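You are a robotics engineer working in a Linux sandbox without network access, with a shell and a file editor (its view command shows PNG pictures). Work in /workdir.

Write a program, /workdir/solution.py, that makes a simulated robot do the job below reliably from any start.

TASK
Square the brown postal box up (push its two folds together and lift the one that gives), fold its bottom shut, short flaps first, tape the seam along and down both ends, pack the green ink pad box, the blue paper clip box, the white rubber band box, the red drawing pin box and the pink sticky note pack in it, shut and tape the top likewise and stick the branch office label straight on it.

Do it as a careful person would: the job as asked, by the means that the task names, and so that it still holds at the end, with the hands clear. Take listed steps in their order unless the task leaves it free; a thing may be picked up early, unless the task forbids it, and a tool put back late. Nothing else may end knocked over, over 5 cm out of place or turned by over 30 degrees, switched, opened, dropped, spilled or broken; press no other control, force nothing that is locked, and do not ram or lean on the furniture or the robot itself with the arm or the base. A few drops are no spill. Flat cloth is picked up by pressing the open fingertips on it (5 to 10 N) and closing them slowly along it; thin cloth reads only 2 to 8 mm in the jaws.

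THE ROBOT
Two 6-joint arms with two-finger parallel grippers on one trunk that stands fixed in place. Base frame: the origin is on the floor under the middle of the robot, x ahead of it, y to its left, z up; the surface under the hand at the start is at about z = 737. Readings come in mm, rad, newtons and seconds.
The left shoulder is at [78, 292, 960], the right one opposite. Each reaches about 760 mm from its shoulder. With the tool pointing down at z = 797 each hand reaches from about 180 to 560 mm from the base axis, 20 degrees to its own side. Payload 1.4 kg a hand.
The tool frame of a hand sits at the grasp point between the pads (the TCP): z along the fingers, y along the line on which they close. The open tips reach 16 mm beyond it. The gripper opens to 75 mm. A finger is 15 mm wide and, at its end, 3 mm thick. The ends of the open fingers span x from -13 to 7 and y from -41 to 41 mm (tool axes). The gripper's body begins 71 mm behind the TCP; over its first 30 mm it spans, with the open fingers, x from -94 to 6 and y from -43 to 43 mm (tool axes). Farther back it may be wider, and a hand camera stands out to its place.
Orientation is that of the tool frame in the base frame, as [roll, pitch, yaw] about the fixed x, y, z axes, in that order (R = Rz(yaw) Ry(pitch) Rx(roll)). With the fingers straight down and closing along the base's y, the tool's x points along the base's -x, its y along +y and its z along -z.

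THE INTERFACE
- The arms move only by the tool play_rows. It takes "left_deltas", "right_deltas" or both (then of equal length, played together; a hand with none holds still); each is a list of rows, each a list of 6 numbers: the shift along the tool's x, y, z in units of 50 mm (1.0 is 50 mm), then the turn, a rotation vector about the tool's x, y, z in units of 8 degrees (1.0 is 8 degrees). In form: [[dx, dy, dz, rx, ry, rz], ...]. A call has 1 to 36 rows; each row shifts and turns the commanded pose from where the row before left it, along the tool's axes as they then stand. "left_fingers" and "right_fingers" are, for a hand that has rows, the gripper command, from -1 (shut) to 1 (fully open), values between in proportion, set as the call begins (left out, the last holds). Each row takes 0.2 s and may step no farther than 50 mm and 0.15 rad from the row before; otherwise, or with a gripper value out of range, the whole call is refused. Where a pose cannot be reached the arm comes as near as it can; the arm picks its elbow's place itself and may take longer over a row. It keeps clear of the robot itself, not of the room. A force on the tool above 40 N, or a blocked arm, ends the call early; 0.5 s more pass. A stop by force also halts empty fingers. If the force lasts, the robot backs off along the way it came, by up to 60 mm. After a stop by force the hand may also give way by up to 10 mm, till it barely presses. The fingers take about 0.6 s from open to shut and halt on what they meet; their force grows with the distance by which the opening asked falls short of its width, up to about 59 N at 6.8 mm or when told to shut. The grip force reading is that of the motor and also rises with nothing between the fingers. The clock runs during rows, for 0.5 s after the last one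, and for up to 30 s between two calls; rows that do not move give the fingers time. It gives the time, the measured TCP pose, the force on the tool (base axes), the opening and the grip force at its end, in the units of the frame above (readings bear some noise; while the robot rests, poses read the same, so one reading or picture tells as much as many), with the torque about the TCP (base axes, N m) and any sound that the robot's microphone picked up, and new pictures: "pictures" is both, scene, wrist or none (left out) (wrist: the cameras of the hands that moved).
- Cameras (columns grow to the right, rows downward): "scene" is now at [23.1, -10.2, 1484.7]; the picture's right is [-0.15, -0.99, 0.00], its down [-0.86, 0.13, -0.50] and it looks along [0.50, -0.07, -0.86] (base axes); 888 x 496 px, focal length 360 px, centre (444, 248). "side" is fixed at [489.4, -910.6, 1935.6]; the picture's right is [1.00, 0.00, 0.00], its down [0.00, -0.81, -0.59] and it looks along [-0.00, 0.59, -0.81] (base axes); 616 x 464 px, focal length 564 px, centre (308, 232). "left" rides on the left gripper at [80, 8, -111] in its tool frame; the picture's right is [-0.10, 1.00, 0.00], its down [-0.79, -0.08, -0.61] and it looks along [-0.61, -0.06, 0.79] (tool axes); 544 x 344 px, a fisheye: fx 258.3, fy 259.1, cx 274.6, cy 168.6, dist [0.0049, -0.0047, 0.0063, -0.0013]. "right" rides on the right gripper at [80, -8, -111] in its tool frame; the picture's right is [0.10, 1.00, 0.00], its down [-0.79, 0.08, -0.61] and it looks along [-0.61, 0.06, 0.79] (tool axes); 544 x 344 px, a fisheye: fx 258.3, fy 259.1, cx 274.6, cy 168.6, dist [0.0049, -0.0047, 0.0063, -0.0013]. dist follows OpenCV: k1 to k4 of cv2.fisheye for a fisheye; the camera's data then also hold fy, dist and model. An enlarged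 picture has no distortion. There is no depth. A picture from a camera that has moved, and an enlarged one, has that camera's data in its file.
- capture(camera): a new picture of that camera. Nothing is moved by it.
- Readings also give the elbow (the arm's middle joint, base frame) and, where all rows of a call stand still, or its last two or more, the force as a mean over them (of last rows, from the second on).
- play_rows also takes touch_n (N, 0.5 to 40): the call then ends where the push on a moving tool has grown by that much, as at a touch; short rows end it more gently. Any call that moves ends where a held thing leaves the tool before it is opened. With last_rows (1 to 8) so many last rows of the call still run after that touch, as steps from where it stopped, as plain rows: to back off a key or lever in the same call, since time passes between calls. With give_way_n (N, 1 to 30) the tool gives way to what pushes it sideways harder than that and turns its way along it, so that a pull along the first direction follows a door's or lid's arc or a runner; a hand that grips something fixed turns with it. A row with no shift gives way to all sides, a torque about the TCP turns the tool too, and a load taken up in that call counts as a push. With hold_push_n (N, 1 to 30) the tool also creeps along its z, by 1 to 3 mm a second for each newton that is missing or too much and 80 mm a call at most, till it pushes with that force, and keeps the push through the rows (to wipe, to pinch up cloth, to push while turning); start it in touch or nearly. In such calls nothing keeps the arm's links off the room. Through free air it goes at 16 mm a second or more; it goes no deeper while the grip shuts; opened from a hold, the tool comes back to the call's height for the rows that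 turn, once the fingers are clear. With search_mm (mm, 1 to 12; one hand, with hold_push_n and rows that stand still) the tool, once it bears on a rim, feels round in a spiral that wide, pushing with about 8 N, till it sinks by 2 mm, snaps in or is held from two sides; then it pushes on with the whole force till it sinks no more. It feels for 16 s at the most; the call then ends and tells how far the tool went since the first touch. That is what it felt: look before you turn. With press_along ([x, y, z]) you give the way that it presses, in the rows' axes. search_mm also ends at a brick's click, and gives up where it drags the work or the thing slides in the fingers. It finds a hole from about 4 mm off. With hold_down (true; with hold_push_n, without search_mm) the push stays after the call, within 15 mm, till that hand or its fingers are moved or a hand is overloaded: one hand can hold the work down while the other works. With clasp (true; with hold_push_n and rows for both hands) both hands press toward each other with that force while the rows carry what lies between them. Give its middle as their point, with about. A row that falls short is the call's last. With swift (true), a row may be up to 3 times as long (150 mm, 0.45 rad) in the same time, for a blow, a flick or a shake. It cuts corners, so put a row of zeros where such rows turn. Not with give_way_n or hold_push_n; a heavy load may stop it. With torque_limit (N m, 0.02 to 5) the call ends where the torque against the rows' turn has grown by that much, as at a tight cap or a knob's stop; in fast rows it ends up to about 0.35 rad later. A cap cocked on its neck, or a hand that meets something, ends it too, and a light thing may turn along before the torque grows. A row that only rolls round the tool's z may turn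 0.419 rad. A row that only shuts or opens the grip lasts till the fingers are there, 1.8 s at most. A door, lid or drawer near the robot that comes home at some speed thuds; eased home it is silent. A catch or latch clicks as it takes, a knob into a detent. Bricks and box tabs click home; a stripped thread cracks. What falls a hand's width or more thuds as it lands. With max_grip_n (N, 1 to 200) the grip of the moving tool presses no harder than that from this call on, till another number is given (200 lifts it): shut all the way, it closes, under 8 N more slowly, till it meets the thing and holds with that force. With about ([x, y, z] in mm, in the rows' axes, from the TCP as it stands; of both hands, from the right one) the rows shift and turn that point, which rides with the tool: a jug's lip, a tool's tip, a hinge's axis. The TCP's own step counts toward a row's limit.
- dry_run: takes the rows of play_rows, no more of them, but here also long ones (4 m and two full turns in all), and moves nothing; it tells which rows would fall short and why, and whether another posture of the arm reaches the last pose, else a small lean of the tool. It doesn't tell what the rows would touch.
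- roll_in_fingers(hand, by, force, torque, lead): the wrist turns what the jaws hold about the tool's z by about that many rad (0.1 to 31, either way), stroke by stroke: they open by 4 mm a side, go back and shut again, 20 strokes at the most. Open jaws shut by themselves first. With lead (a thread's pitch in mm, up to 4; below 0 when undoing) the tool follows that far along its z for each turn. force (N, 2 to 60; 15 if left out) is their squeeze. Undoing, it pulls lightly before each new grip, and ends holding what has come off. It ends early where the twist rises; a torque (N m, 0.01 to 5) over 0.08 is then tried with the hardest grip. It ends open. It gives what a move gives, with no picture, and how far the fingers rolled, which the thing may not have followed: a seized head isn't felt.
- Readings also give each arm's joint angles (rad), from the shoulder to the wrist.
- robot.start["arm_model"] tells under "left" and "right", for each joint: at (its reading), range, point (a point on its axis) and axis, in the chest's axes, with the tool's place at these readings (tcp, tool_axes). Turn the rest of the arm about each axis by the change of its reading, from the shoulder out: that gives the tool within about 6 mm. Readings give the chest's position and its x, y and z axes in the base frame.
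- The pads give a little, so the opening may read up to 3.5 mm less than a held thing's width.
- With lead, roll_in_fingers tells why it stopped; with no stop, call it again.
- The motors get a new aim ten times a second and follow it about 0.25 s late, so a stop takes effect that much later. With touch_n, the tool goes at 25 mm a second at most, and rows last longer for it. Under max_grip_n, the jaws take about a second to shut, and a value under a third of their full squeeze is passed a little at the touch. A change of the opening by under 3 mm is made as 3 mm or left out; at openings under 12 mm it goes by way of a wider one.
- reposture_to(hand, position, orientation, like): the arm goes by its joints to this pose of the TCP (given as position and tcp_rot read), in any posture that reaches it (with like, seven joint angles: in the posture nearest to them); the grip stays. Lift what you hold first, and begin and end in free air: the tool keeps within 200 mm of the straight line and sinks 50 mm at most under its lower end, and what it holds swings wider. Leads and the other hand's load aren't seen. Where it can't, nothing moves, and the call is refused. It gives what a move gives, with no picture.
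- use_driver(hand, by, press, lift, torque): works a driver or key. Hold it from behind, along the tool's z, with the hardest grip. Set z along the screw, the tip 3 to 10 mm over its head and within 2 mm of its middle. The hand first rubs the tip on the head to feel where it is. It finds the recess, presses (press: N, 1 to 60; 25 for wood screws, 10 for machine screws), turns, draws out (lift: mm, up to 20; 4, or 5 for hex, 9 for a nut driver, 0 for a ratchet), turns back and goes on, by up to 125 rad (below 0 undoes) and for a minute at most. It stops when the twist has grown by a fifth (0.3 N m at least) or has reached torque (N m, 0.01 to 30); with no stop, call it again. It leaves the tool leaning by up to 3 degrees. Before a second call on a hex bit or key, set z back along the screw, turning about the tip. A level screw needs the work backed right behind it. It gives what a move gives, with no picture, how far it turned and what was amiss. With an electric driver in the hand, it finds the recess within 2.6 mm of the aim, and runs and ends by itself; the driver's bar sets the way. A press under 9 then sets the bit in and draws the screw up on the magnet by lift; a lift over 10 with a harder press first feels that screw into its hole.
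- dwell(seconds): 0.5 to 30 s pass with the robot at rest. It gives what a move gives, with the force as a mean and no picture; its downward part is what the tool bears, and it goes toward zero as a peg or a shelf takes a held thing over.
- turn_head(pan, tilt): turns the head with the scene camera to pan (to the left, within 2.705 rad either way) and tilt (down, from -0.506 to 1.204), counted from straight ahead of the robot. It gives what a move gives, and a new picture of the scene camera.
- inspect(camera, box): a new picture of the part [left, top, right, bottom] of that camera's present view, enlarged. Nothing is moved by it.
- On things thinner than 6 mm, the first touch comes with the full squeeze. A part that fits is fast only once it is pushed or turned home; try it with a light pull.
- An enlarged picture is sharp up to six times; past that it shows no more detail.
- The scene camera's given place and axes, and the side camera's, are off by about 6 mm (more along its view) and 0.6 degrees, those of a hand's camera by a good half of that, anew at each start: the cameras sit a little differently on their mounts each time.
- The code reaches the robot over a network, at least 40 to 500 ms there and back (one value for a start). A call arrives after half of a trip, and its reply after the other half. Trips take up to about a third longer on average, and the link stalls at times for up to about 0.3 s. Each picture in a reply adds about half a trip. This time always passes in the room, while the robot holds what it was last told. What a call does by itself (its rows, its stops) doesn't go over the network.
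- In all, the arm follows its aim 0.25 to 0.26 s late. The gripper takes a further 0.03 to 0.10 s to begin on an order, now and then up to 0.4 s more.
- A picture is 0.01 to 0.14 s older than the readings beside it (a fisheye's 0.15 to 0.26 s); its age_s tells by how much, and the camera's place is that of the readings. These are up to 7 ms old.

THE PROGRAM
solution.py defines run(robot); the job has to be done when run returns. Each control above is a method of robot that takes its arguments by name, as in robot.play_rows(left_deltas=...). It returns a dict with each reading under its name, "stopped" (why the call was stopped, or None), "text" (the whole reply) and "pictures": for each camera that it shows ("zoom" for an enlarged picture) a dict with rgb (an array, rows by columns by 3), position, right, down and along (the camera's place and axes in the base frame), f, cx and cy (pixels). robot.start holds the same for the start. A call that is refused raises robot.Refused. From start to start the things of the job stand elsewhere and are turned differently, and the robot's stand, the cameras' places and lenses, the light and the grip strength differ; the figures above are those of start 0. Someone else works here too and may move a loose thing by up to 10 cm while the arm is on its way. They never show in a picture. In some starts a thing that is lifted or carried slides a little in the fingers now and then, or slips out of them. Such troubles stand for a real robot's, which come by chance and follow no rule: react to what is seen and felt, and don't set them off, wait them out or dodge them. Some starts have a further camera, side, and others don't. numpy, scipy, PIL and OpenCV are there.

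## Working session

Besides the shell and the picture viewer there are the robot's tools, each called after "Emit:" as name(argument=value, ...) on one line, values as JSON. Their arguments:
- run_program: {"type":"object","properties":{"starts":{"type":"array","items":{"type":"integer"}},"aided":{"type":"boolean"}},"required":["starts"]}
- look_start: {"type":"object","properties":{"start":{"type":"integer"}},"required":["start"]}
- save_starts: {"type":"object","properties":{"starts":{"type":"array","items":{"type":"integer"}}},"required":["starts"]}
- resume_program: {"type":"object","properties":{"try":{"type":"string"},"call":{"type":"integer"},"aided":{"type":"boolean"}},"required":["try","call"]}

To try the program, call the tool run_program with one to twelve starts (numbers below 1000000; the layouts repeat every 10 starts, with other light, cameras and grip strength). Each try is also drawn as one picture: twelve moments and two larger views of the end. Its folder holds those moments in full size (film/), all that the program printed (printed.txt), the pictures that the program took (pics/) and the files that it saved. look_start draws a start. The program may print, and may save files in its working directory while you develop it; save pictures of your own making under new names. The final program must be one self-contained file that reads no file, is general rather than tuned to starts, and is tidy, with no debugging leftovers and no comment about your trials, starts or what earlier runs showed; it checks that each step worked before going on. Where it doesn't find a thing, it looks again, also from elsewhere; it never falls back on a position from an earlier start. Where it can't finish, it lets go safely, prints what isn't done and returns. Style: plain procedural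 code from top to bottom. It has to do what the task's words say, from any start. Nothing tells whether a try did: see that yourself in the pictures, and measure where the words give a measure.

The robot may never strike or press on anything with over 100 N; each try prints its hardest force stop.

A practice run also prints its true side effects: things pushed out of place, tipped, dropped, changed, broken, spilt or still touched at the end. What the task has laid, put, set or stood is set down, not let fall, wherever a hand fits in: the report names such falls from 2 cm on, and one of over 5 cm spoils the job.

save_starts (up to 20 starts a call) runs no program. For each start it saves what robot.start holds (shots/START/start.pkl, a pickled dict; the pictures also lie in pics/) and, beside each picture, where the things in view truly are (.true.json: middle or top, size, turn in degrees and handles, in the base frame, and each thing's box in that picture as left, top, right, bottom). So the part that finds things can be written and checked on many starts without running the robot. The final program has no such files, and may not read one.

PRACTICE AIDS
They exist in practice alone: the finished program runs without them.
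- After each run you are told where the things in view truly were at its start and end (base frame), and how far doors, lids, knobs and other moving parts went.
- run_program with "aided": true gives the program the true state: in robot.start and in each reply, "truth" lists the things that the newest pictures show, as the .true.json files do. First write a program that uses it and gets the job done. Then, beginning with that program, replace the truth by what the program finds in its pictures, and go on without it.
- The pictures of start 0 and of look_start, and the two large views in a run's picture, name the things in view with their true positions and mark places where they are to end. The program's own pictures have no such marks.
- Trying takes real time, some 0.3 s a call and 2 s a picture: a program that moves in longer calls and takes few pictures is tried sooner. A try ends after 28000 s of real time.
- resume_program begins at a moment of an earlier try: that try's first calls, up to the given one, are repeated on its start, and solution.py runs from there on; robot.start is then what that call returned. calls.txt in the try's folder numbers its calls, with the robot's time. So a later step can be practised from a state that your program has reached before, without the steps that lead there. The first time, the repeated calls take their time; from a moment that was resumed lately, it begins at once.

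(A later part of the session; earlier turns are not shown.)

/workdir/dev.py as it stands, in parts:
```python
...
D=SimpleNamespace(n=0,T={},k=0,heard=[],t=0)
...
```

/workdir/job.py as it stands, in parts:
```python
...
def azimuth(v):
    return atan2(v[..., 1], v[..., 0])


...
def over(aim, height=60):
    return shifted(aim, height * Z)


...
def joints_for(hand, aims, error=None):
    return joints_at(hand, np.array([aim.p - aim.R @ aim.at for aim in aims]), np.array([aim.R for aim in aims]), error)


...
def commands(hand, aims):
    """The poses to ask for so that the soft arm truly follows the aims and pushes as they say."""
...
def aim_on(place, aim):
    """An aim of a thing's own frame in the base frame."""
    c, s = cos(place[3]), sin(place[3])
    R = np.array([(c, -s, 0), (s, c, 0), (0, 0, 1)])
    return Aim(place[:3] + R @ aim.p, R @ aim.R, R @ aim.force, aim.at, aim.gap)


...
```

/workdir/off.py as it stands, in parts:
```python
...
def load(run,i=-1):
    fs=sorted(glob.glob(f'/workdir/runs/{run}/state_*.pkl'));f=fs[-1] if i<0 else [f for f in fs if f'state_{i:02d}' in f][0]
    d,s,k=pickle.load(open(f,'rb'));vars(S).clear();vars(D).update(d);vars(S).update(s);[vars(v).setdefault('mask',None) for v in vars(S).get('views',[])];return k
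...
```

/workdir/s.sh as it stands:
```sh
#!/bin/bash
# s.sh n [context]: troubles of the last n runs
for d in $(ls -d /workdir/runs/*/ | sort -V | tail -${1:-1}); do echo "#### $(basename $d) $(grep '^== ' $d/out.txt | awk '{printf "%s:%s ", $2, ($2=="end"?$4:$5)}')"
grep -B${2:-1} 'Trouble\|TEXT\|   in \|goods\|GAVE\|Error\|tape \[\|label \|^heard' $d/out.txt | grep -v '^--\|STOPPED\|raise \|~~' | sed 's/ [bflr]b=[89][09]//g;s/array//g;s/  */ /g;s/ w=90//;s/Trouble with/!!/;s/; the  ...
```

Emit:
run_program(starts=[100,101,103,104,106,107,108], aided=true)

```text
start 100: the program ran to its end; ended at 580 s after 211 calls; force stops 0; side effects: none; picture: runs/105_start100/film.png
truly, at the start (base frame, mm): brown postal box middle [428.0, 14.0, 742.0], turned -99.0 degrees; green ink pad box middle [494.0, 313.0, 759.0], turned -99.0 degrees; brown postal box inside top [389.0, 20.0, 818.0], turned -99.0 degrees; blue paper clip box middle [385.0, 330.0, 761.0], turned -99.0 degrees; white rubber band box middle [547.0, 213.0, 763.0], turned -99.0 degrees; red drawing pin box middle [367.0, 242.0, 762.0], turned -99.0 degrees; pink sticky note pack middle [454.0, 228.0, 764.0], turned -99.0 degrees; branch office label middle [359.0, -502.0, 815.0], turned -75.0 degrees; goods board middle [465.0, 272.0, 744.0], turned -99.0 degrees; brown postal box back bottom flap middle [322.0, -121.0, 751.0], turned to 0.0 degrees (shut 90.0, open 0.0); brown postal box right bottom flap middle [321.0, -157.0, 744.0], turned to -0.0 degrees (shut 90.0, open 0.0); brown postal box left bottom flap middle [355.0, 61.0, 748.0], turned to 0.0 degrees (shut 90.0, open 0.0); brown postal box front bottom flap middle [345.0, 27.0, 742.0], turned to 0.0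 degrees (shut 90.0, open 0.0); brown postal box back wall middle [405.0, -134.0, 751.0], turned to 178.0 degrees (shut 90.0, open 0.0); brown postal box left wall middle [434.0, 49.0, 748.0], turned to 2.0 degrees (shut 90.0, open 0.0); brown postal box left top flap middle [513.0, 36.0, 748.0], turned to 0.0 degrees (shut 90.0, open 0.0)
truly, at the end (base frame, mm): brown postal box middle [370.0, -149.0, 861.0], turned -44.0 degrees; green ink pad box middle [494.0, 313.0, 759.0], turned -99.0 degrees; brown postal box inside top [423.0, -93.0, 901.0], turned -44.0 degrees; blue paper clip box middle [385.0, 330.0, 761.0], turned -99.0 degrees; white rubber band box middle [547.0, 213.0, 763.0], turned -99.0 degrees; red drawing pin box middle [367.0, 242.0, 762.0], turned -99.0 degrees; pink sticky note pack middle [454.0, 228.0, 764.0], turned -99.0 degrees; branch office label middle [359.0, -502.0, 815.0], turned -75.0 degrees; red tape gun middle [291.0, -359.0, 769.0], turned 46.0 degrees; label feeder middle [384.0, -496.0, 777.0], turned -75.0 degrees; brown postal box front top flap middle [370.0, -148.0, 778.0], turned to 1.2 degrees (shut 90.0, open 0.0); brown postal box front bottom flap middle [391.0, -127.0, 930.0], turned to 52.4 degrees (shut 90.0, open 0.0); goods board middle [465.0, 272.0, 744.0], turned -99.0 degrees; brown postal box right top flap middle [505.0, -172.0, 782.0], turned to -0.0 degrees (shut 90.0, open 0.0); brown postal box right wall middle [505.0, -172.0, 861.0], turned to 88.7 degrees (shut 90.0, open 0.0); brown postal box right bottom flap middle [478.0, -145.0, 905.0], turned to 87.4 degrees (shut 90.0, open 0.0)
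truly, parts that move: brown postal box back bottom flap turns from 90 (shut) to 0 (open) degrees: 0 at the start, -13.2 to 78.9 on the way, 40.8 at the end; brown postal box right bottom flap turns from 90 (shut) to 0 (open) degrees: -0 at the start, -0 to 109.5 on the way, 87.4 at the end; brown postal box left bottom flap turns from 90 (shut) to 0 (open) degrees: 0 at the start, 0 to 109.5 on the way, 88 at the end; brown postal box front bottom flap turns from 90 (shut) to 0 (open) degrees: 0 at the start, -0.7 to 90.3 on the way, 52.4 at the end; brown postal box back wall turns from 90 (shut) to 0 (open) degrees: 178 at the start, 45 to 178 on the way, 91.3 at the end; brown postal box left wall turns from 90 (shut) to 0 (open) degrees: 2 at the start, 2 to 135 on the way, 88.7 at the end; brown postal box left top flap turns from 90 (shut) to 0 (open) degrees: 0 at the start, 0 to 0 on the way, 0 at the end; brown postal box back top flap turns from 90 (shut) to 0 (open) degrees: 0 at the start, 0 to 0.5 on the way, 0.3 at the end

start 101: the program ran to its end; ended at 1402 s after 549 calls; force stops 1, the hardest at 40 N; side effects: none; picture: runs/105_start101/film.png
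truly, at the start (base frame, mm): green ink pad box middle [455.0, 477.0, 753.0], turned -86.0 degrees; brown postal box inside top [500.0, 170.0, 813.0], turned -65.0 degrees; blue paper clip box middle [345.0, 469.0, 755.0], turned -86.0 degrees; white rubber band box middle [529.0, 392.0, 757.0], turned -86.0 degrees; red drawing pin box middle [348.0, 379.0, 756.0], turned -86.0 degrees; pink sticky note pack middle [435.0, 385.0, 758.0], turned -86.0 degrees; branch office label middle [605.0, -331.0, 809.0], turned -74.0 degrees; goods board middle [436.0, 430.0, 738.0], turned -86.0 degrees; brown postal box left bottom flap middle [448.0, 185.0, 742.0], turned to 0.0 degrees (shut 90.0, open 0.0); brown postal box back bottom flap middle [523.0, 15.0, 745.0], turned to 0.0 degrees (shut 90.0, open 0.0); brown postal box front bottom flap middle [460.0, 151.0, 736.0], turned to 0.0 degrees (shut 90.0, open 0.0); brown postal box left wall middle [521.0, 218.0, 742.0], turned to 2.0 degrees (shut 90.0, open 0.0); brown postal box right bottom flap middle [541.0, -15.0, 739.0], turned to -0.0 degrees (shut 90.0, open 0.0); brown postal box left top flap middle [594.0, 252.0, 742.0], turned to 0.0 degrees (shut 90.0, open 0.0); brown postal box back wall middle [599.0, 50.0, 745.0], turned to 178.0 degrees (shut 90.0, open 0.0); brown postal box front top flap middle [612.0, 222.0, 736.0], turned to 0.0 degrees (shut 90.0, open 0.0)
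truly, at the end (base frame, mm): brown postal box middle [565.0, 143.0, 782.0], turned -21.0 degrees; green ink pad box middle [594.0, 73.0, 782.0], turned -112.0 degrees; brown postal box inside top [536.0, 72.0, 742.0], turned -21.0 degrees; blue paper clip box middle [524.0, 39.0, 752.0], turned -111.0 degrees; white rubber band box middle [601.0, 78.0, 756.0], turned -118.0 degrees; red drawing pin box middle [532.0, 107.0, 754.0], turned -115.0 degrees; pink sticky note pack middle [585.0, 12.0, 757.0], turned -110.0 degrees; branch office label middle [544.0, 98.0, 829.0], turned -112.0 degrees; brown postal box back top flap middle [523.0, 36.0, 827.0], turned to 90.2 degrees (shut 90.0, open 0.0); brown postal box left top flap middle [468.0, 99.0, 823.0], turned to 89.9 degrees (shut 90.0, open 0.0); brown postal box front top flap middle [551.0, 108.0, 827.0], turned to 90.3 degrees (shut 90.0, open 0.0); brown postal box back wall middle [509.0, 0.0, 782.0], turned to 90.2 degrees (shut 90.0, open 0.0); brown postal box right top flap middle [605.0, 45.0, 823.0], turned to 89.9 degrees (shut 90.0, open 0.0); brown postal box left wall middle [432.0, 113.0, 782.0], turned to 89.8 degrees (shut 90.0, open 0.0); brown postal box left bottom flap middle [468.0, 99.0, 740.0], turned to 89.7 degrees (shut 90.0, open 0.0); brown postal box back bottom flap middle [523.0, 36.0, 736.0], turned to 90.0 degrees (shut 90.0, open 0.0)
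truly, parts that move: brown postal box left bottom flap turns from 90 (shut) to 0 (open) degrees: 0 at the start, 0 to 115.7 on the way, 89.7 at the end; brown postal box back bottom flap turns from 90 (shut) to 0 (open) degrees: 0 at the start, -14 to 90.3 on the way, 90 at the end; brown postal box front bottom flap turns from 90 (shut) to 0 (open) degrees: 0 at the start, -1.6 to 90.3 on the way, 90 at the end; brown postal box left wall turns from 90 (shut) to 0 (open) degrees: 2 at the start, 2 to 135 on the way, 89.8 at the end; brown postal box right bottom flap turns from 90 (shut) to 0 (open) degrees: -0 at the start, -0 to 110.1 on the way, 89.7 at the end; brown postal box left top flap turns from 90 (shut) to 0 (open) degrees: 0 at the start, 0 to 109.8 on the way, 89.9 at the end; brown postal box back wall turns from 90 (shut) to 0 (open) degrees: 178 at the start, 45 to 178 on the way, 90.2 at the end; brown postal box front top flap turns from 90 (shut) to 0 (open) degrees: 0 at the start, -6.5 to 90.3 on the way, 90.3 at the end

start 103: the program ran to its end; ended at 1340 s after 543 calls; force stops 1, the hardest at 49 N; side effects: none; picture: runs/105_start103/film.png
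truly, at the start (base frame, mm): green ink pad box middle [517.0, 435.0, 766.0], turned -92.0 degrees; brown postal box inside top [455.0, 153.0, 826.0], turned -102.0 degrees; blue paper clip box middle [407.0, 438.0, 768.0], turned -92.0 degrees; white rubber band box middle [582.0, 343.0, 770.0], turned -92.0 degrees; red drawing pin box middle [400.0, 348.0, 769.0], turned -92.0 degrees; pink sticky note pack middle [488.0, 345.0, 771.0], turned -92.0 degrees; branch office label middle [406.0, -366.0, 823.0], turned -100.0 degrees; brown postal box back bottom flap middle [381.0, 16.0, 758.0], turned to 0.0 degrees (shut 90.0, open 0.0); brown postal box right bottom flap middle [377.0, -19.0, 752.0], turned to -0.0 degrees (shut 90.0, open 0.0); brown postal box back wall middle [463.0, -2.0, 758.0], turned to 178.0 degrees (shut 90.0, open 0.0); brown postal box front bottom flap middle [412.0, 163.0, 749.0], turned to 0.0 degrees (shut 90.0, open 0.0); brown postal box left bottom flap middle [423.0, 196.0, 756.0], turned to 0.0 degrees (shut 90.0, open 0.0); brown postal box back top flap middle [545.0, -19.0, 758.0], turned to 0.0 degrees (shut 90.0, open 0.0); brown postal box left wall middle [501.0, 179.0, 756.0], turned to 2.0 degrees (shut 90.0, open 0.0); red tape gun middle [464.0, -211.0, 776.0], turned -3.0 degrees; brown postal box front top flap middle [576.0, 128.0, 749.0], turned to 0.0 degrees (shut 90.0, open 0.0)
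truly, at the end (base frame, mm): brown postal box middle [520.0, 140.0, 795.0], turned -28.0 degrees; green ink pad box middle [547.0, 66.0, 796.0], turned -118.0 degrees; brown postal box inside top [484.0, 72.0, 755.0], turned -28.0 degrees; blue paper clip box middle [472.0, 43.0, 766.0], turned -117.0 degrees; red drawing pin box middle [487.0, 107.0, 767.0], turned -114.0 degrees; pink sticky note pack middle [526.0, 9.0, 771.0], turned -117.0 degrees; branch office label middle [562.0, -71.0, 797.0], turned -164.0 degrees; label feeder middle [432.0, -371.0, 785.0], turned -100.0 degrees; brown postal box left top flap middle [419.0, 106.0, 837.0], turned to 90.0 degrees (shut 90.0, open 0.0); red tape gun middle [449.0, -208.0, 776.0], turned -2.0 degrees; brown postal box left wall middle [385.0, 124.0, 795.0], turned to 89.6 degrees (shut 90.0, open 0.0); brown postal box front top flap middle [502.0, 106.0, 840.0], turned to 90.3 degrees (shut 90.0, open 0.0); goods board middle [494.0, 390.0, 751.0], turned -92.0 degrees; brown postal box left bottom flap middle [419.0, 106.0, 753.0], turned to 89.7 degrees (shut 90.0, open 0.0); brown postal box back top flap middle [467.0, 37.0, 840.0], turned to 90.3 degrees (shut 90.0, open 0.0); brown postal box front bottom flap middle [502.0, 106.0, 749.0], turned to 90.0 degrees (shut 90.0, open 0.0)
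truly, parts that move: brown postal box back bottom flap turns from 90 (shut) to 0 (open) degrees: 0 at the start, -13.8 to 90.3 on the way, 90 at the end; brown postal box right bottom flap turns from 90 (shut) to 0 (open) degrees: -0 at the start, -0.2 to 109.2 on the way, 89.7 at the end; brown postal box back wall turns from 90 (shut) to 0 (open) degrees: 178 at the start, 45 to 178 on the way, 90.4 at the end; brown postal box front bottom flap turns from 90 (shut) to 0 (open) degrees: 0 at the start, -0.9 to 90.3 on the way, 90 at the end; brown postal box left bottom flap turns from 90 (shut) to 0 (open) degrees: 0 at the start, 0 to 110.3 on the way, 89.7 at the end; brown postal box back top flap turns from 90 (shut) to 0 (open) degrees: 0 at the start, -1.3 to 90.3 on the way, 90.3 at the end; brown postal box left wall turns from 90 (shut) to 0 (open) degrees: 2 at the start, 2 to 135 on the way, 89.6 at the end; brown postal box front top flap turns from 90 (shut) to 0 (open) degrees: 0 at the start, -7.1 to 90.3 on the way, 90.3 at the end

start 104: the program ran to its end; ended at 1470 s after 544 calls; force stops 0; side effects: none; picture: runs/105_start104/film.png
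truly, at the start (base frame, mm): green ink pad box middle [468.0, 528.0, 764.0], turned -76.0 degrees; brown postal box inside top [504.0, 235.0, 824.0], turned -80.0 degrees; blue paper clip box middle [361.0, 502.0, 766.0], turned -76.0 degrees; white rubber band box middle [555.0, 457.0, 768.0], turned -76.0 degrees; red drawing pin box middle [378.0, 414.0, 767.0], turned -76.0 degrees; pink sticky note pack middle [463.0, 435.0, 769.0], turned -76.0 degrees; branch office label middle [691.0, -254.0, 820.0], turned -83.0 degrees; brown postal box back bottom flap middle [485.0, 80.0, 756.0], turned to 0.0 degrees (shut 90.0, open 0.0); brown postal box right bottom flap middle [495.0, 46.0, 749.0], turned to -0.0 degrees (shut 90.0, open 0.0); brown postal box front bottom flap middle [461.0, 228.0, 747.0], turned to 0.0 degrees (shut 90.0, open 0.0); brown postal box back wall middle [568.0, 94.0, 756.0], turned to 178.0 degrees (shut 90.0, open 0.0); brown postal box right wall middle [574.0, 59.0, 749.0], turned to 2.0 degrees (shut 90.0, open 0.0); brown postal box left bottom flap middle [459.0, 263.0, 753.0], turned to 0.0 degrees (shut 90.0, open 0.0); goods board middle [457.0, 480.0, 749.0], turned -76.0 degrees; red tape gun middle [603.0, -110.0, 774.0], turned 15.0 degrees; brown postal box left wall middle [537.0, 277.0, 753.0], turned to 2.0 degrees (shut 90.0, open 0.0)
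truly, at the end (base frame, mm): brown postal box middle [565.0, 151.0, 793.0], turned -28.0 degrees; green ink pad box middle [588.0, 77.0, 793.0], turned -119.0 degrees; brown postal box inside top [529.0, 84.0, 753.0], turned -28.0 degrees; blue paper clip box middle [511.0, 54.0, 763.0], turned -118.0 degrees; white rubber band box middle [595.0, 84.0, 767.0], turned -120.0 degrees; red drawing pin box middle [534.0, 115.0, 764.0], turned -118.0 degrees; pink sticky note pack middle [571.0, 21.0, 768.0], turned -117.0 degrees; branch office label middle [544.0, 107.0, 840.0], turned -118.0 degrees; brown postal box back top flap middle [511.0, 49.0, 838.0], turned to 90.2 degrees (shut 90.0, open 0.0); brown postal box left top flap middle [464.0, 118.0, 834.0], turned to 89.9 degrees (shut 90.0, open 0.0); brown postal box front top flap middle [547.0, 118.0, 838.0], turned to 90.3 degrees (shut 90.0, open 0.0); brown postal box back wall middle [494.0, 15.0, 793.0], turned to 90.2 degrees (shut 90.0, open 0.0); brown postal box right top flap middle [594.0, 49.0, 834.0], turned to 90.0 degrees (shut 90.0, open 0.0); brown postal box left wall middle [430.0, 136.0, 793.0], turned to 89.8 degrees (shut 90.0, open 0.0); brown postal box back bottom flap middle [511.0, 49.0, 747.0], turned to 90.0 degrees (shut 90.0, open 0.0); brown postal box right wall middle [628.0, 31.0, 793.0], turned to 89.8 degrees (shut 90.0, open 0.0)
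truly, parts that move: brown postal box back bottom flap turns from 90 (shut) to 0 (open) degrees: 0 at the start, -12 to 90.3 on the way, 90 at the end; brown postal box right bottom flap turns from 90 (shut) to 0 (open) degrees: -0 at the start, -0 to 108.8 on the way, 89.7 at the end; brown postal box front bottom flap turns from 90 (shut) to 0 (open) degrees: 0 at the start, -1.2 to 90.3 on the way, 90 at the end; brown postal box back wall turns from 90 (shut) to 0 (open) degrees: 178 at the start, 45 to 178 on the way, 90.2 at the end; brown postal box right wall turns from 90 (shut) to 0 (open) degrees: 2 at the start, 2 to 135 on the way, 89.8 at the end; brown postal box left bottom flap turns from 90 (shut) to 0 (open) degrees: 0 at the start, 0 to 109.8 on the way, 89.7 at the end; brown postal box left wall turns from 90 (shut) to 0 (open) degrees: 2 at the start, 2 to 135 on the way, 89.8 at the end; brown postal box back top flap turns from 90 (shut) to 0 (open) degrees: 0 at the start, -1.3 to 90.3 on the way, 90.2 at the end

start 106: the program ran to its end; ended at 1530 s after 561 calls; force stops 0; side effects: none; picture: runs/105_start106/film.png
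truly, at the start (base frame, mm): brown postal box middle [453.0, 29.0, 738.0], turned -87.0 degrees; green ink pad box middle [482.0, 236.0, 755.0], turned 87.0 degrees; brown postal box inside top [413.0, 27.0, 815.0], turned -87.0 degrees; blue paper clip box middle [592.0, 231.0, 757.0], turned 87.0 degrees; white rubber band box middle [418.0, 329.0, 759.0], turned 87.0 degrees; red drawing pin box middle [600.0, 320.0, 758.0], turned 87.0 degrees; pink sticky note pack middle [512.0, 324.0, 760.0], turned 87.0 degrees; branch office label middle [492.0, -503.0, 811.0], turned -90.0 degrees; brown postal box back bottom flap middle [377.0, -125.0, 747.0], turned to 0.0 degrees (shut 90.0, open 0.0); brown postal box right bottom flap middle [383.0, -160.0, 740.0], turned to -0.0 degrees (shut 90.0, open 0.0); brown postal box front bottom flap middle [369.0, 25.0, 738.0], turned to 0.0 degrees (shut 90.0, open 0.0); brown postal box back wall middle [461.0, -120.0, 747.0], turned to 178.0 degrees (shut 90.0, open 0.0); brown postal box left bottom flap middle [371.0, 60.0, 744.0], turned to 0.0 degrees (shut 90.0, open 0.0); brown postal box right wall middle [463.0, -156.0, 740.0], turned to 2.0 degrees (shut 90.0, open 0.0); brown postal box left wall middle [451.0, 64.0, 744.0], turned to 2.0 degrees (shut 90.0, open 0.0); brown postal box back top flap middle [545.0, -116.0, 747.0], turned to 0.0 degrees (shut 90.0, open 0.0)
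truly, at the end (base frame, mm): brown postal box middle [284.0, 135.0, 783.0], turned -5.0 degrees; green ink pad box middle [268.0, 27.0, 753.0], turned 85.0 degrees; brown postal box inside top [278.0, 58.0, 744.0], turned -5.0 degrees; blue paper clip box middle [341.0, 81.0, 784.0], turned 84.0 degrees; white rubber band box middle [281.0, 93.0, 755.0], turned 85.0 degrees; red drawing pin box middle [352.0, 86.0, 757.0], turned 85.0 degrees; pink sticky note pack middle [346.0, 17.0, 759.0], turned 86.0 degrees; branch office label middle [274.0, 89.0, 831.0], turned 85.0 degrees; brown postal box right top flap middle [352.0, 52.0, 825.0], turned to 89.9 degrees (shut 90.0, open 0.0); brown postal box right wall middle [390.0, 49.0, 784.0], turned to 89.6 degrees (shut 90.0, open 0.0); brown postal box front top flap middle [281.0, 97.0, 829.0], turned to 90.2 degrees (shut 90.0, open 0.0); brown postal box back top flap middle [276.0, 19.0, 829.0], turned to 90.2 degrees (shut 90.0, open 0.0); brown postal box right bottom flap middle [352.0, 52.0, 742.0], turned to 89.7 degrees (shut 90.0, open 0.0); brown postal box back wall middle [273.0, -19.0, 784.0], turned to 90.4 degrees (shut 90.0, open 0.0); brown postal box left top flap middle [205.0, 64.0, 825.0], turned to 89.9 degrees (shut 90.0, open 0.0); brown postal box front bottom flap middle [281.0, 97.0, 738.0], turned to 90.0 degrees (shut 90.0, open 0.0)
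truly, parts that move: brown postal box back bottom flap turns from 90 (shut) to 0 (open) degrees: 0 at the start, -13.2 to 90.3 on the way, 90 at the end; brown postal box right bottom flap turns from 90 (shut) to 0 (open) degrees: -0 at the start, -0 to 110.1 on the way, 89.7 at the end; brown postal box front bottom flap turns from 90 (shut) to 0 (open) degrees: 0 at the start, -1.2 to 90.3 on the way, 90 at the end; brown postal box back wall turns from 90 (shut) to 0 (open) degrees: 178 at the start, 45 to 178 on the way, 90.4 at the end; brown postal box left bottom flap turns from 90 (shut) to 0 (open) degrees: 0 at the start, 0 to 109.4 on the way, 89.7 at the end; brown postal box right wall turns from 90 (shut) to 0 (open) degrees: 2 at the start, 2 to 135 on the way, 89.6 at the end; brown postal box left wall turns from 90 (shut) to 0 (open) degrees: 2 at the start, 2 to 135 on the way, 89.6 at the end; brown postal box back top flap turns from 90 (shut) to 0 (open) degrees: 0 at the start, -1.1 to 90.3 on the way, 90.2 at the end

start 107: the program ran to its end; ended at 1429 s after 478 calls; force stops 0; side effects: none; picture: runs/105_start107/film.png
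truly, at the start (base frame, mm): green ink pad box middle [502.0, 312.0, 768.0], turned -99.0 degrees; brown postal box inside top [422.0, 24.0, 827.0], turned -105.0 degrees; blue paper clip box middle [393.0, 330.0, 770.0], turned -99.0 degrees; white rubber band box middle [555.0, 213.0, 772.0], turned -99.0 degrees; red drawing pin box middle [375.0, 241.0, 771.0], turned -99.0 degrees; pink sticky note pack middle [462.0, 228.0, 773.0], turned -99.0 degrees; branch office label middle [343.0, -509.0, 824.0], turned -75.0 degrees; brown postal box back bottom flap middle [339.0, -108.0, 759.0], turned to 0.0 degrees (shut 90.0, open 0.0); brown postal box right bottom flap middle [334.0, -143.0, 753.0], turned to -0.0 degrees (shut 90.0, open 0.0); brown postal box back wall middle [420.0, -131.0, 759.0], turned to 178.0 degrees (shut 90.0, open 0.0); brown postal box right wall middle [411.0, -165.0, 753.0], turned to 2.0 degrees (shut 90.0, open 0.0); goods board middle [473.0, 271.0, 753.0], turned -99.0 degrees; brown postal box front bottom flap middle [379.0, 36.0, 750.0], turned to 0.0 degrees (shut 90.0, open 0.0); brown postal box left bottom flap middle [392.0, 69.0, 757.0], turned to 0.0 degrees (shut 90.0, open 0.0); brown postal box back top flap middle [501.0, -153.0, 759.0], turned to 0.0 degrees (shut 90.0, open 0.0); brown postal box left wall middle [469.0, 48.0, 757.0], turned to 2.0 degrees (shut 90.0, open 0.0)
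truly, at the end (base frame, mm): brown postal box middle [515.0, 0.0, 796.0], turned -41.0 degrees; brown postal box inside top [464.0, -57.0, 756.0], turned -41.0 degrees; blue paper clip box middle [447.0, -81.0, 767.0], turned -133.0 degrees; white rubber band box middle [537.0, -77.0, 771.0], turned -134.0 degrees; red drawing pin box middle [482.0, -30.0, 768.0], turned -131.0 degrees; branch office label middle [476.0, -38.0, 843.0], turned 48.0 degrees; brown postal box back top flap middle [440.0, -88.0, 842.0], turned to 90.2 degrees (shut 90.0, open 0.0); brown postal box left top flap middle [410.0, -9.0, 838.0], turned to 90.0 degrees (shut 90.0, open 0.0); brown postal box front top flap middle [490.0, -28.0, 841.0], turned to 90.3 degrees (shut 90.0, open 0.0); brown postal box right top flap middle [520.0, -107.0, 838.0], turned to 90.0 degrees (shut 90.0, open 0.0); brown postal box back wall middle [415.0, -116.0, 796.0], turned to 90.7 degrees (shut 90.0, open 0.0); brown postal box left wall middle [381.0, 16.0, 796.0], turned to 89.3 degrees (shut 90.0, open 0.0); brown postal box back bottom flap middle [440.0, -88.0, 750.0], turned to 90.0 degrees (shut 90.0, open 0.0); brown postal box right wall middle [549.0, -132.0, 796.0], turned to 89.3 degrees (shut 90.0, open 0.0); brown postal box left bottom flap middle [410.0, -9.0, 754.0], turned to 89.7 degrees (shut 90.0, open 0.0); brown postal box right bottom flap middle [520.0, -107.0, 754.0], turned to 89.7 degrees (shut 90.0, open 0.0)
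truly, parts that move: brown postal box back bottom flap turns from 90 (shut) to 0 (open) degrees: 0 at the start, -14.9 to 90.3 on the way, 90 at the end; brown postal box right bottom flap turns from 90 (shut) to 0 (open) degrees: -0 at the start, -0 to 109.9 on the way, 89.7 at the end; brown postal box back wall turns from 90 (shut) to 0 (open) degrees: 178 at the start, 45 to 178 on the way, 90.7 at the end; brown postal box right wall turns from 90 (shut) to 0 (open) degrees: 2 at the start, 2 to 135 on the way, 89.3 at the end; brown postal box front bottom flap turns from 90 (shut) to 0 (open) degrees: 0 at the start, -1.1 to 90.3 on the way, 90 at the end; brown postal box left bottom flap turns from 90 (shut) to 0 (open) degrees: 0 at the start, 0 to 109.8 on the way, 89.7 at the end; brown postal box back top flap turns from 90 (shut) to 0 (open) degrees: 0 at the start, -1.1 to 90.3 on the way, 90.2 at the end; brown postal box left wall turns from 90 (shut) to 0 (open) degrees: 2 at the start, 2 to 135 on the way, 89.3 at the end

start 108: the program ran to its end; ended at 1492 s after 602 calls; force stops 0; side effects: none; picture: runs/105_start108/film.png
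truly, at the start (base frame, mm): green ink pad box middle [530.0, 268.0, 769.0], turned -100.0 degrees; brown postal box inside top [448.0, -5.0, 828.0], turned -111.0 degrees; blue paper clip box middle [422.0, 288.0, 771.0], turned -100.0 degrees; white rubber band box middle [580.0, 167.0, 773.0], turned -100.0 degrees; red drawing pin box middle [401.0, 200.0, 772.0], turned -100.0 degrees; pink sticky note pack middle [488.0, 184.0, 774.0], turned -100.0 degrees; branch office label middle [320.0, -496.0, 825.0], turned -99.0 degrees; brown postal box back bottom flap middle [353.0, -130.0, 761.0], turned to 0.0 degrees (shut 90.0, open 0.0); brown postal box right bottom flap middle [345.0, -164.0, 754.0], turned to -0.0 degrees (shut 90.0, open 0.0); brown postal box left bottom flap middle [423.0, 42.0, 758.0], turned to 0.0 degrees (shut 90.0, open 0.0); brown postal box front bottom flap middle [407.0, 11.0, 752.0], turned to 0.0 degrees (shut 90.0, open 0.0); brown postal box back wall middle [432.0, -159.0, 761.0], turned to 178.0 degrees (shut 90.0, open 0.0); goods board middle [500.0, 228.0, 754.0], turned -100.0 degrees; brown postal box right wall middle [419.0, -192.0, 754.0], turned to 2.0 degrees (shut 90.0, open 0.0); brown postal box left wall middle [498.0, 14.0, 758.0], turned to 2.0 degrees (shut 90.0, open 0.0); brown postal box back top flap middle [510.0, -189.0, 761.0], turned to 0.0 degrees (shut 90.0, open 0.0)
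truly, at the end (base frame, mm): brown postal box middle [521.0, -24.0, 797.0], turned -45.0 degrees; green ink pad box middle [522.0, -97.0, 798.0], turned -135.0 degrees; brown postal box inside top [467.0, -78.0, 758.0], turned -45.0 degrees; blue paper clip box middle [442.0, -104.0, 766.0], turned -134.0 degrees; white rubber band box middle [533.0, -99.0, 772.0], turned -134.0 degrees; red drawing pin box middle [483.0, -46.0, 769.0], turned -135.0 degrees; pink sticky note pack middle [487.0, -147.0, 773.0], turned -135.0 degrees; branch office label middle [480.0, -58.0, 845.0], turned 50.0 degrees; brown postal box back top flap middle [440.0, -106.0, 843.0], turned to 90.2 degrees (shut 90.0, open 0.0); brown postal box left top flap middle [415.0, -27.0, 839.0], turned to 89.9 degrees (shut 90.0, open 0.0); brown postal box front top flap middle [494.0, -51.0, 843.0], turned to 90.3 degrees (shut 90.0, open 0.0); brown postal box right top flap middle [520.0, -130.0, 839.0], turned to 90.0 degrees (shut 90.0, open 0.0); brown postal box left wall middle [388.0, 0.0, 797.0], turned to 89.7 degrees (shut 90.0, open 0.0); brown postal box back wall middle [413.0, -133.0, 797.0], turned to 90.3 degrees (shut 90.0, open 0.0); brown postal box left bottom flap middle [415.0, -27.0, 755.0], turned to 89.7 degrees (shut 90.0, open 0.0); brown postal box right wall middle [547.0, -157.0, 797.0], turned to 89.7 degrees (shut 90.0, open 0.0)
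truly, parts that move: brown postal box back bottom flap turns from 90 (shut) to 0 (open) degrees: 0 at the start, -12.7 to 90.3 on the way, 90 at the end; brown postal box right bottom flap turns from 90 (shut) to 0 (open) degrees: -0 at the start, -0 to 109.6 on the way, 89.7 at the end; brown postal box left bottom flap turns from 90 (shut) to 0 (open) degrees: 0 at the start, 0 to 109.4 on the way, 89.7 at the end; brown postal box front bottom flap turns from 90 (shut) to 0 (open) degrees: 0 at the start, -1 to 90.3 on the way, 90 at the end; brown postal box back wall turns from 90 (shut) to 0 (open) degrees: 178 at the start, 45 to 178 on the way, 90.3 at the end; brown postal box right wall turns from 90 (shut) to 0 (open) degrees: 2 at the start, 2 to 135 on the way, 89.7 at the end; brown postal box left wall turns from 90 (shut) to 0 (open) degrees: 2 at the start, 2 to 135 on the way, 89.7 at the end; brown postal box back top flap turns from 90 (shut) to 0 (open) degrees: 0 at the start, -1.2 to 90.3 on the way, 90.2 at the end
```

```bash
cd /workdir; ./s.sh 7
```

```text
#### 105_start100 0:0 1:14 2:59 3:69 4:83 5:97 6:117 7:129 8:139 
 find branc [ 364.7 -500.8 739.7 14.7] m 0.77 q 0.52
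162 TEXT ["right hand out of reach, approached as far as the arm can: row 4 (row 4: the arm would meet the robot's body; short by 10.0 mm and 0.0 rad)"]
!! taping the bottom: an arm did not follow its aim.
163 in tape_seam take_gun move play
 find branc [ 364.8 -500.8 739.9 14.8] m 0.78 q 0.53
173 TEXT ["right hand out of reach, approached as far as the arm can: row 2 (row 2: the arm would meet the robot's body; short by 3.0 mm and 0.0 rad)"]
!! taping the bottom: an arm did not follow its aim.
174 in tape_seam take_gun move play
 find branc [ 364.6 -500.5 739.6 14.9] m 0.78 q 0.52
184 TEXT ["right hand out of reach, approached as far as the arm can: row 3 (row 3: the arm would meet the robot's body; short by 10.0 mm and 0.0 rad)"]
!! taping the bottom: an arm did not follow its aim.
185 in tape_seam take_gun move play
 find branc [ 364.4 -500.8 739.4 14.9] m 0.78 q 0.54
195 TEXT ["right hand out of reach, approached as far as the arm can: row 4 (row 4: the arm would meet the robot's body; short by 6.0 mm and 0.0 rad)"]
!! taping the bottom: an arm did not follow its aim.
196 in tape_seam take_gun move play
197 trouble [-3.9 2.4 0.6] yaw-0.2 w=88 fb=52 rb=87 | 
199 TEXT ["right hand out of reach, approached as far as the arm can: row 1 (row 1: the arm would meet the robot's body; short by 5.0 mm and 0.017 rad)"]
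!! letting go: an arm did not follow its aim.
 find branc [ 364.8 -500.9 739.9 14.7] m 0.77 q 0.52
209 TEXT ["right hand out of reach, approached as far as the arm can: row 3 (row 3: the arm would meet the robot's body; short by 13.0 mm and 0.0 rad)"]
!! taping the bottom: an arm did not follow its aim.
210 in tape_seam take_gun move play
211 trouble [-4. 2.3 0.6] yaw-0.2 w=88 fb=52 rb=87 | 
ENOUGH Error
#### 105_start101 0:0 1:14 2:49 3:59 4:73 5:87 6:107 7:119 8:149 10:233 11:244 12:263 13:283 14:303 15:323 16:343 17:367 18:381 19:401 20:413 21:445 23:519 end:547 
!! squaring the box up: stopped in row 7 (right hand): the force on the tool passed its limit at 40 N (the readings are from after the stop)
45 in square_up fold_past_square move play
 box [536 43 61 90 86 88 90 90] moved [ 6 -5 0] q 0.29 202 true [ 3.9 -3.9 0.1] yaw+0.3 w=89
 tape [0 0 1] 1.0 1.2 tape [0 0 1] 1.0 1.4 tape [0 1 0] 1.0 1.3== 9 overturn call 203 t 544.7
== 16 crease_top call 343 t 866.4
 goods gr[ 23 -53 48] bl[-33 0 19] wh[ 31 -57 22] re[32 18 20] pi[-36 -67 23]
!! taping the top: stopped in row 7 (right hand): the held thing left the tool
457 in tape_seam move play
 find tape [ 478. -293.7 735.6 75.7] m 0.79 q 0.28
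!! taping the top: the tape gun has been moved.
463 in tape_seam take_gun reach_for
 box [514 91 69 90 94 84 90 90] moved [0 0 0] q 0.32 502 true [ 2.9 -5.3 0.3] yaw+0.4 w=89 bt=90 ft=90 lt=90 rt=90
 tape [0 0 1] 1.0 1.3 tape [0 0 1] 1.0 1.3 tape [0 1 0] 1.0 1.2== 22 put_gun_home call 503 t 1273.6
 find tape [ 571.7 -169.6 733.4 14.2] m 0.71 q 0.32
== 23 stick_label call 519 t 1311.9
 stays [-4.6 -3.7 2.7 -0.1] q 0.53
 label seat [ 3.4 -1.4 -1.3 0.8] q 0.32 white 1.00
538 label [ 3.6 -5.4 0.3] yaw+0.4 w=89 bt=90 ft=90 lt=90 rt=90 | 
== end call 547 t 1399.8
heard 182:r 183:r 184:rrr 189:rr 190:rr 191:snap 482:rsnapr 483:r 484:rrr 489:rrr 490:rrsnapr 491:rsnap
#### 105_start103 0:0 1:14 2:43 3:53 4:78 5:92 6:112 7:124 8:145 10:230 11:240 12:259 13:277 14:297 15:316 16:336 17:360 18:374 19:394 20:406 21:427 23:479 
 box [501 71 70 90 87 87 90 90] moved [ 1 0 -1] q 0.25 198 true [-0.4 4.4 -0. ] yaw+0.4 w=89
 tape [0 1 0] 1.0 1.6== 9 overturn call 199 t 541.1
== 16 crease_top call 336 t 856.1
 goods gr[ 25 -58 48] bl[-31 -3 18] wh[ 32 -58 22] re[33 14 19] pi[-35 -67 23]
 box [488 71 62 90 84 86 90 90] moved [0 0 0] q 0.32 463 true [-1.1 3.9 0.1] yaw+0.1 w=89 bt=90 ft=90 lt=90 rt=90
 tape [0 0 1] 1.0 1.4 tape [0 0 1] 1.0 1.4 tape [0 1 0] 1.0 1.2== 22 put_gun_home call 464 t 1181.2
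 find tape [ 452.5 -207.7 745.6 -1.7] m 0.69 q 0.24
== 23 stick_label call 479 t 1217.9
!! sticking the label on: stopped in row 2 (right hand): the force on the tool passed its limit at 49 N (the readings are from after the stop)
492 in stick_label lay_label take_label fingers play
 stays [-3.1 -1.4 2.7 -0.5] q 0.53
510 TEXT ['left hand out of reach, approached as far as the arm can: row 12 (row 12: the arm would meet the other arm; short by 7.0 mm and 0.017 rad)']
512 TEXT ['left hand out of reach, approached as far as the arm can: row 1 (row 1: the arm would meet the other arm; short by 16.0 mm and 0.07 rad)']
514 TEXT ['left hand out of reach, approached as far as the arm can: row 1 (row 1: the arm would meet the other arm; short by 15.0 mm and 0.052 rad)']
!! sticking the label on: an arm did not follow its aim.
515 in stick_label lay_label look_at look_from travel play
516 trouble [-0.9 4.1 0.2] yaw+0.1 w=89 bt=90 ft=90 lt=90 rt=90 | 
!! sticking the label on: the branch office label was not found.
524 in stick_label lay_label look_for
525 trouble [-1. 4.1 0.3] yaw+0.1 w=89 bt=90 ft=90 lt=90 | 
!! sticking the label on: the branch office label was not found.
533 in stick_label lay_label look_for
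534 trouble [-1. 4.1 0.3] yaw+0.1 w=89 bt=90 ft=90 lt=90 | 
!! sticking the label on: the branch office label was not found.
542 in stick_label lay_label look_for
543 trouble [-1. 4.1 0.3] yaw+0.1 w=89 bt=90 ft=90 lt=90 | 
ENOUGH Error
heard 179:r 180:r 181:rrr 186:rrr 187:rr 188:snap 443:rsnapr 444:r 445:rrr 450:rrr 451:rrsnapr 452:snap
#### 105_start104 0:0 1:14 2:43 3:53 4:67 5:81 6:102 7:114 8:145 10:227 11:238 12:258 13:277 14:293 15:312 16:332 17:356 18:370 19:390 20:402 21:422 23:514 end:542 
 box [508 66 68 90 89 90 90 90] moved [1 0 0] q 0.30 195 true [ 1.8 -3.5 1.2] yaw+0.1 w=89
 tape [0 0 1] 1.0 1.4 tape [0 1 0] 1.0 1.5== 9 overturn call 196 t 556.6
== 16 crease_top call 332 t 888.1
 goods gr[ 23 -55 48] bl[-33 3 19] wh[ 32 -58 22] re[31 11 20] pi[-35 -67 23]
 box [525 83 62 90 88 90 90 90] moved [ 0 -1 0] q 0.27 458 true [ 2.2 -3.5 1. ] yaw+0.1 w=89 bt=90 ft=90 lt=90 rt=90
!! taping the top: the tape does not hold the seam from end to end.
458 in tape_seam
 box [525 83 62 90 85 89 90 90] moved [0 0 0] q 0.31 OTHER 497 true [ 2.1 -3.7 1.1] yaw+0.2 w=89 bt=90 ft=90 lt=90 rt=90
 tape [0 0 1] 1.0 1.4 tape [0 1 0] 1.0 1.3== 22 put_gun_home call 498 t 1341.2
 find tape [ 595. -110.7 744.5 14.6] m 0.69 q 0.31
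== 23 stick_label call 514 t 1377.5
 stays [-3.3 -2.5 1.3 0.5] q 0.50
 label seat [-1.8 -6. 3.2 0.2] q 0.22 white 0.98
533 label [ 2.2 -3.5 1.1] yaw+0.2 w=89 bt=90 ft=90 lt=90 rt=90 | 
== end call 542 t 1467.2
heard 176:r 177:r 178:rrr 183:rrr 184:rr 185:snap 437:rsnapr 438:r 439:rrr 447:snap 478:rsnapr 479:r 480:rrr 485:rrr 486:rrsnapr 487:rsnap
#### 105_start106 0:0 1:14 2:79 3:89 4:103 5:117 6:138 7:150 8:161 10:234 11:245 12:262 13:281 14:301 15:318 16:336 17:385 18:399 19:419 20:431 21:451 23:504 
 box [456 -41 52 90 92 87 90 90] moved [1 2 0] q 0.31 212 true [ 2.5 -1.8 1.8] yaw+0.6 w=89
 tape [0 0 1] 1.0 1.2 tape [0 1 0] 1.0 1.4== 9 overturn call 213 t 583.0
== 16 crease_top call 336 t 893.6
 goods gr[-32 8 17] bl[ 28 -61 48] wh[33 2 21] re[ 33 -70 21] pi[-35 -71 23]
 box [481 -67 -25 90 1 1 0 0] moved [ 28 -21 -19] q 0.27 357 true [3.2 2.7 1.6] yaw+0.5 w=89
!! creasing the right top flap: the box did not come along.
357 in crease_top crease_short_flap bring_box carry
358 trouble [3.2 2.7 1.6] yaw+0.5 w=89 | 
 goods gr[-33 8 17] bl[ 28 -60 48] wh[33 1 20] re[ 33 -70 21] pi[-36 -71 23]
 box [492 -41 48 90 84 84 90 90] moved [ 0 -1 0] q 0.29 488 true [ 2.5 -2.1 1.6] yaw+0.6 w=89 bt=90 ft=90 lt=90 rt=90
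 tape [0 0 1] 1.0 1.2 tape [0 0 1] 1.0 1.1 tape [0 1 0] 1.0 1.2== 22 put_gun_home call 489 t 1323.0
 find tape [ 439.6 -346.5 732.3 3. ] m 0.64 q 0.25
== 23 stick_label call 504 t 1356.4
 stays [-1.2 -1.9 -0. -0.4] q 0.34
 label seat [-6. 5.9 6. -2. ] q 0.20 white 0.98
522 label [ 2.6 -1.9 1.6] yaw+0.5 w=89 bt=90 ft=90 lt=90 rt=90 | 
533 labelled [-13.7 81.3 1.9] yaw+13.3 w=89 bt=90 ft=90 lt=89 rt=89 | 
!! sticking the label on: the label is not seen to lie straight on the box.
533 in stick_label
542 labelled [-33.2 192.8 2. ] yaw+19.6 w=89 bt=90 ft=90 lt=89 rt=89 | 
!! sticking the label on: the label is not seen to lie straight on the box.
542 in stick_label
551 labelled [-54.7 202.2 1.8] yaw+21.1 w=89 bt=90 ft=90 lt=89 rt=89 | 
!! sticking the label on: the label is not seen to lie straight on the box.
551 in stick_label
560 labelled [-68.7 225.5 1.9] yaw+37.3 w=89 bt=90 ft=90 lt=89 rt=89 | 
!! sticking the label on: the label is not seen to lie straight on the box.
560 in stick_label
561 trouble [-68.7 225.5 1.9] yaw+37.3 w=89 bt=90 ft=90 lt=89 rt=89 | 
ENOUGH Error
heard 192:r 193:r 194:rrr 199:rrr 200:rr 201:snap 468:rsnapr 469:r 470:rrr 475:rr 476:rrsnapr 477:snap
#### 105_start107 0:0 1:14 2:42 3:52 4:66 5:80 6:100 7:112 8:123 10:207 11:217 12:236 13:255 14:273 15:291 16:309 17:333 18:347 19:367 20:379 21:399 23:450 end:476 
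 box [443 -49 53 90 86 86 90 90] moved [1 0 0] q 0.30 175 true [-2. -1.6 1.1] yaw-0.1 w=89
 tape [0 0 1] 1.0 1.3 tape [0 0 1] 1.0 1.3 tape [0 1 0] 1.0 1.4== 9 overturn call 176 t 551.0
== 16 crease_top call 309 t 927.2
 goods gr[ 25 -56 48] bl[-28 -4 18] wh[ 34 -67 22] re[32 6 19] pi[-36 -74 23]
 box [448 -61 46 90 92 85 90 90] moved [0 0 0] q 0.30 433 true [-2. -2.1 1.3] yaw-0.3 w=89 bt=90 ft=90 lt=90 rt=90
 tape [0 0 1] 1.0 1.3 tape [0 0 1] 1.0 1.1 tape [0 1 0] 1.0 1.1== 22 put_gun_home call 434 t 1295.0
 find tape [ 376.8 -330. 747.5 -9.4] m 0.67 q 0.27
== 23 stick_label call 450 t 1334.2
 stays [-0.9 2.9 -0.9 0.1] q 0.48
 label seat [-4.1 5.9 5.6 5.4] q 0.27 white 1.00
467 label [-1.9 -1.9 1.4] yaw-0.3 w=89 bt=90 ft=90 lt=90 rt=90 | 
== end call 476 t 1424.9
heard 156:r 157:r 158:rrr 163:rr 164:rr 165:snap 414:rsnapr 415:r 416:rrr 421:rr 422:rsnapr 423:rsnap
#### 105_start108 0:0 1:14 2:134 3:145 4:159 5:173 6:193 7:205 8:216 10:299 11:319 12:350 13:369 14:389 15:408 16:428 17:452 18:466 19:486 20:498 21:518 23:570 end:600 
 rise [8.1 1. ]
!! squaring the box up: the table is not where it was seen.
24 in square_up feel_table
 box [462 -81 49 90 90 88 90 90] moved [2 0 0] q 0.33 266 true [-0.2 1. 0.4] yaw+0.5 w=89
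 tape [0 0 1] 1.0 1.3 tape [0 0 1] 1.0 1.3 tape [0 1 0] 1.0 1.4== 9 overturn call 267 t 665.7
 find pink [462.8 223.6 747.5 -33.5] m 0.79 q 0.23
!! packing thing 1 of 5: the pink sticky note pack has been moved.
323 in pack_next put_in reach_for
== 16 crease_top call 428 t 1033.0
 goods gr[ 25 -52 48] bl[-36 8 32] wh[ 32 -61 22] re[34 11 19] pi[-36 -56 23]
 box [467 -77 45 90 86 86 90 90] moved [0 1 0] q 0.32 553 true [-0.7 0. 0.4] yaw+0.3 w=89 bt=90 ft=90 lt=90 rt=90
 tape [0 0 1] 1.0 1.3 tape [0 0 1] 1.0 1.1 tape [0 1 0] 1.0 1.1== 22 put_gun_home call 554 t 1356.3
 find tape [ 374.6 -354.8 749.2 -9.3] m 0.67 q 0.28
== 23 stick_label call 570 t 1392.6
 stays [-0.2 11.6 0.5 -1.4] q 0.43
 label seat [6. 6. 6. 0.1] q 0.13 white 0.68
591 label [-0.8 0.1 0.5] yaw+0.3 w=89 bt=90 ft=90 lt=90 rt=90 | 
== end call 600 t 1489.6
heard 246:r 247:r 248:rrr 253:rrr 254:rr 255:snap 533:rsnapr 534:r 535:rrr 540:rrr 541:rrsnapr 542:rsnap
```

```bash
cd /workdir; cat runs/100*start*/exp.txt | head -30; python3 - <<'EOF'
from off import *
for r,pl in (('105_start100',None),('102_start27',(246.5,-374,732.3,56)),('105_start107',None),('105_start108',None)):
    load(r,8)
    if pl is None:
        l=[l for l in open(f'runs/{r}/out.txt') if 'find tape' in l][1];pl=[float(x) for x in l.split('[')[1].split(']')[0].split()]
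    a=aim_on(vec(*pl),WORKING_GRIP);c=commands('right',[over(a),a])[-1]
    print(r,pl,a.p,c.p,azimuth(c.R[:,0]),c.R[:,2]*57,joints_for('right',[c],NO_ERROR)[0])
load('105_start107',24);print(D.T['branch office label'])
EOF
```

```text
from dev import *
def probe():
    rng=np.random.default_rng(1);out=[];sol=solids_of([(-36,0,400,850,0,850),(-10,0,90,90,0,1500)],np.zeros(4))
    for h in HANDS: S.arm[h].error=NO_ERROR;take_over(h)
    p=posture('left',vec(-40,0,90,30,90,0));travel({'left':Aim(p.p,p.R,at=NIL)})
    a=S.arm['right'].sent;t0=time.time()
    while len(out)<500 and time.time()-t0<900:
        q=rng.uniform([0,-10,60,-80,20,-110],[100,80,168,80,160,110],(200,6));c,r=cover('right',q,[75])
        d=np.array([(distance(s,c)-r)[:,4:].min(1) for s in sol]);k=len(out)%4==0
        ok=(d[int(k)]>-12)&(d[int(k)]<28)&(d[1-int(k)]>45)&(between(c[:,:10],r[:10],c[:,14:],r[14:])>45)
        if not ok.any(): continue
        q=q[ok][0];P=posture('right',q);row=np.r_[(P.p-a.p)@a.R/50,turn_vector(a.R.T@P.R)/8]
        try: t=S.robot.r.dry_run(right_deltas=[row.tolist()])['text']
        except S.robot.Refused as e: t='REF'+str(e)
        out.append((q,int(k),t))
    pickle.dump(out,open('probe.pkl','wb'));print(len(out))
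    for o in out[:5]: print(o[2][:400])
def setup(steps): return [('probe',probe)]
105_start100 [296.1, -356.8, 737.6, 47.2] [ 273.8 -407.   763.6] [ 260.  -400.8  754.8] 45.20648887254028 [ -4.3   1.9 -56.8] [[-37.2  18.1 144.2  22.2  91.1  97.7]]
102_start27 (246.5, -374, 732.3, 56) [ 232.1 -427.   758.3] [ 229.4 -416.6  753.1] 53.2131826059879 [ -0.8   4.7 -56.8] [[-48.7  18.4 146.4  19.3  87.4  77.9]]
105_start107 [253.4, -262.8, 749.3, 109.8] [ 287.7 -305.7  775.3] [ 278.1 -306.7  770. ] 106.14742151284084 [ -4.1   3.5 -56.7] [[-13.7  19.2 138.4  27.3  87.6  59.9]]
105_start108 [271.7, -262.8, 748.6, 80.1] [ 280.2 -317.1  774.6] [ 272.7 -318.   770.4] 77.3848316556255 [ -1.4   4.3 -56.8] [[-19.5  13.8 146.1  22.9  86.4  82.9]]
{'name': 'branch office label', 'centre': [476.0, -38.0, 843.0], 'size': [76.0, 114.0, 0.0], 'yaw': 48.0, 'tilt': 0, 'foot_top_z': [843.0, 844.0], 'n': 478}
```

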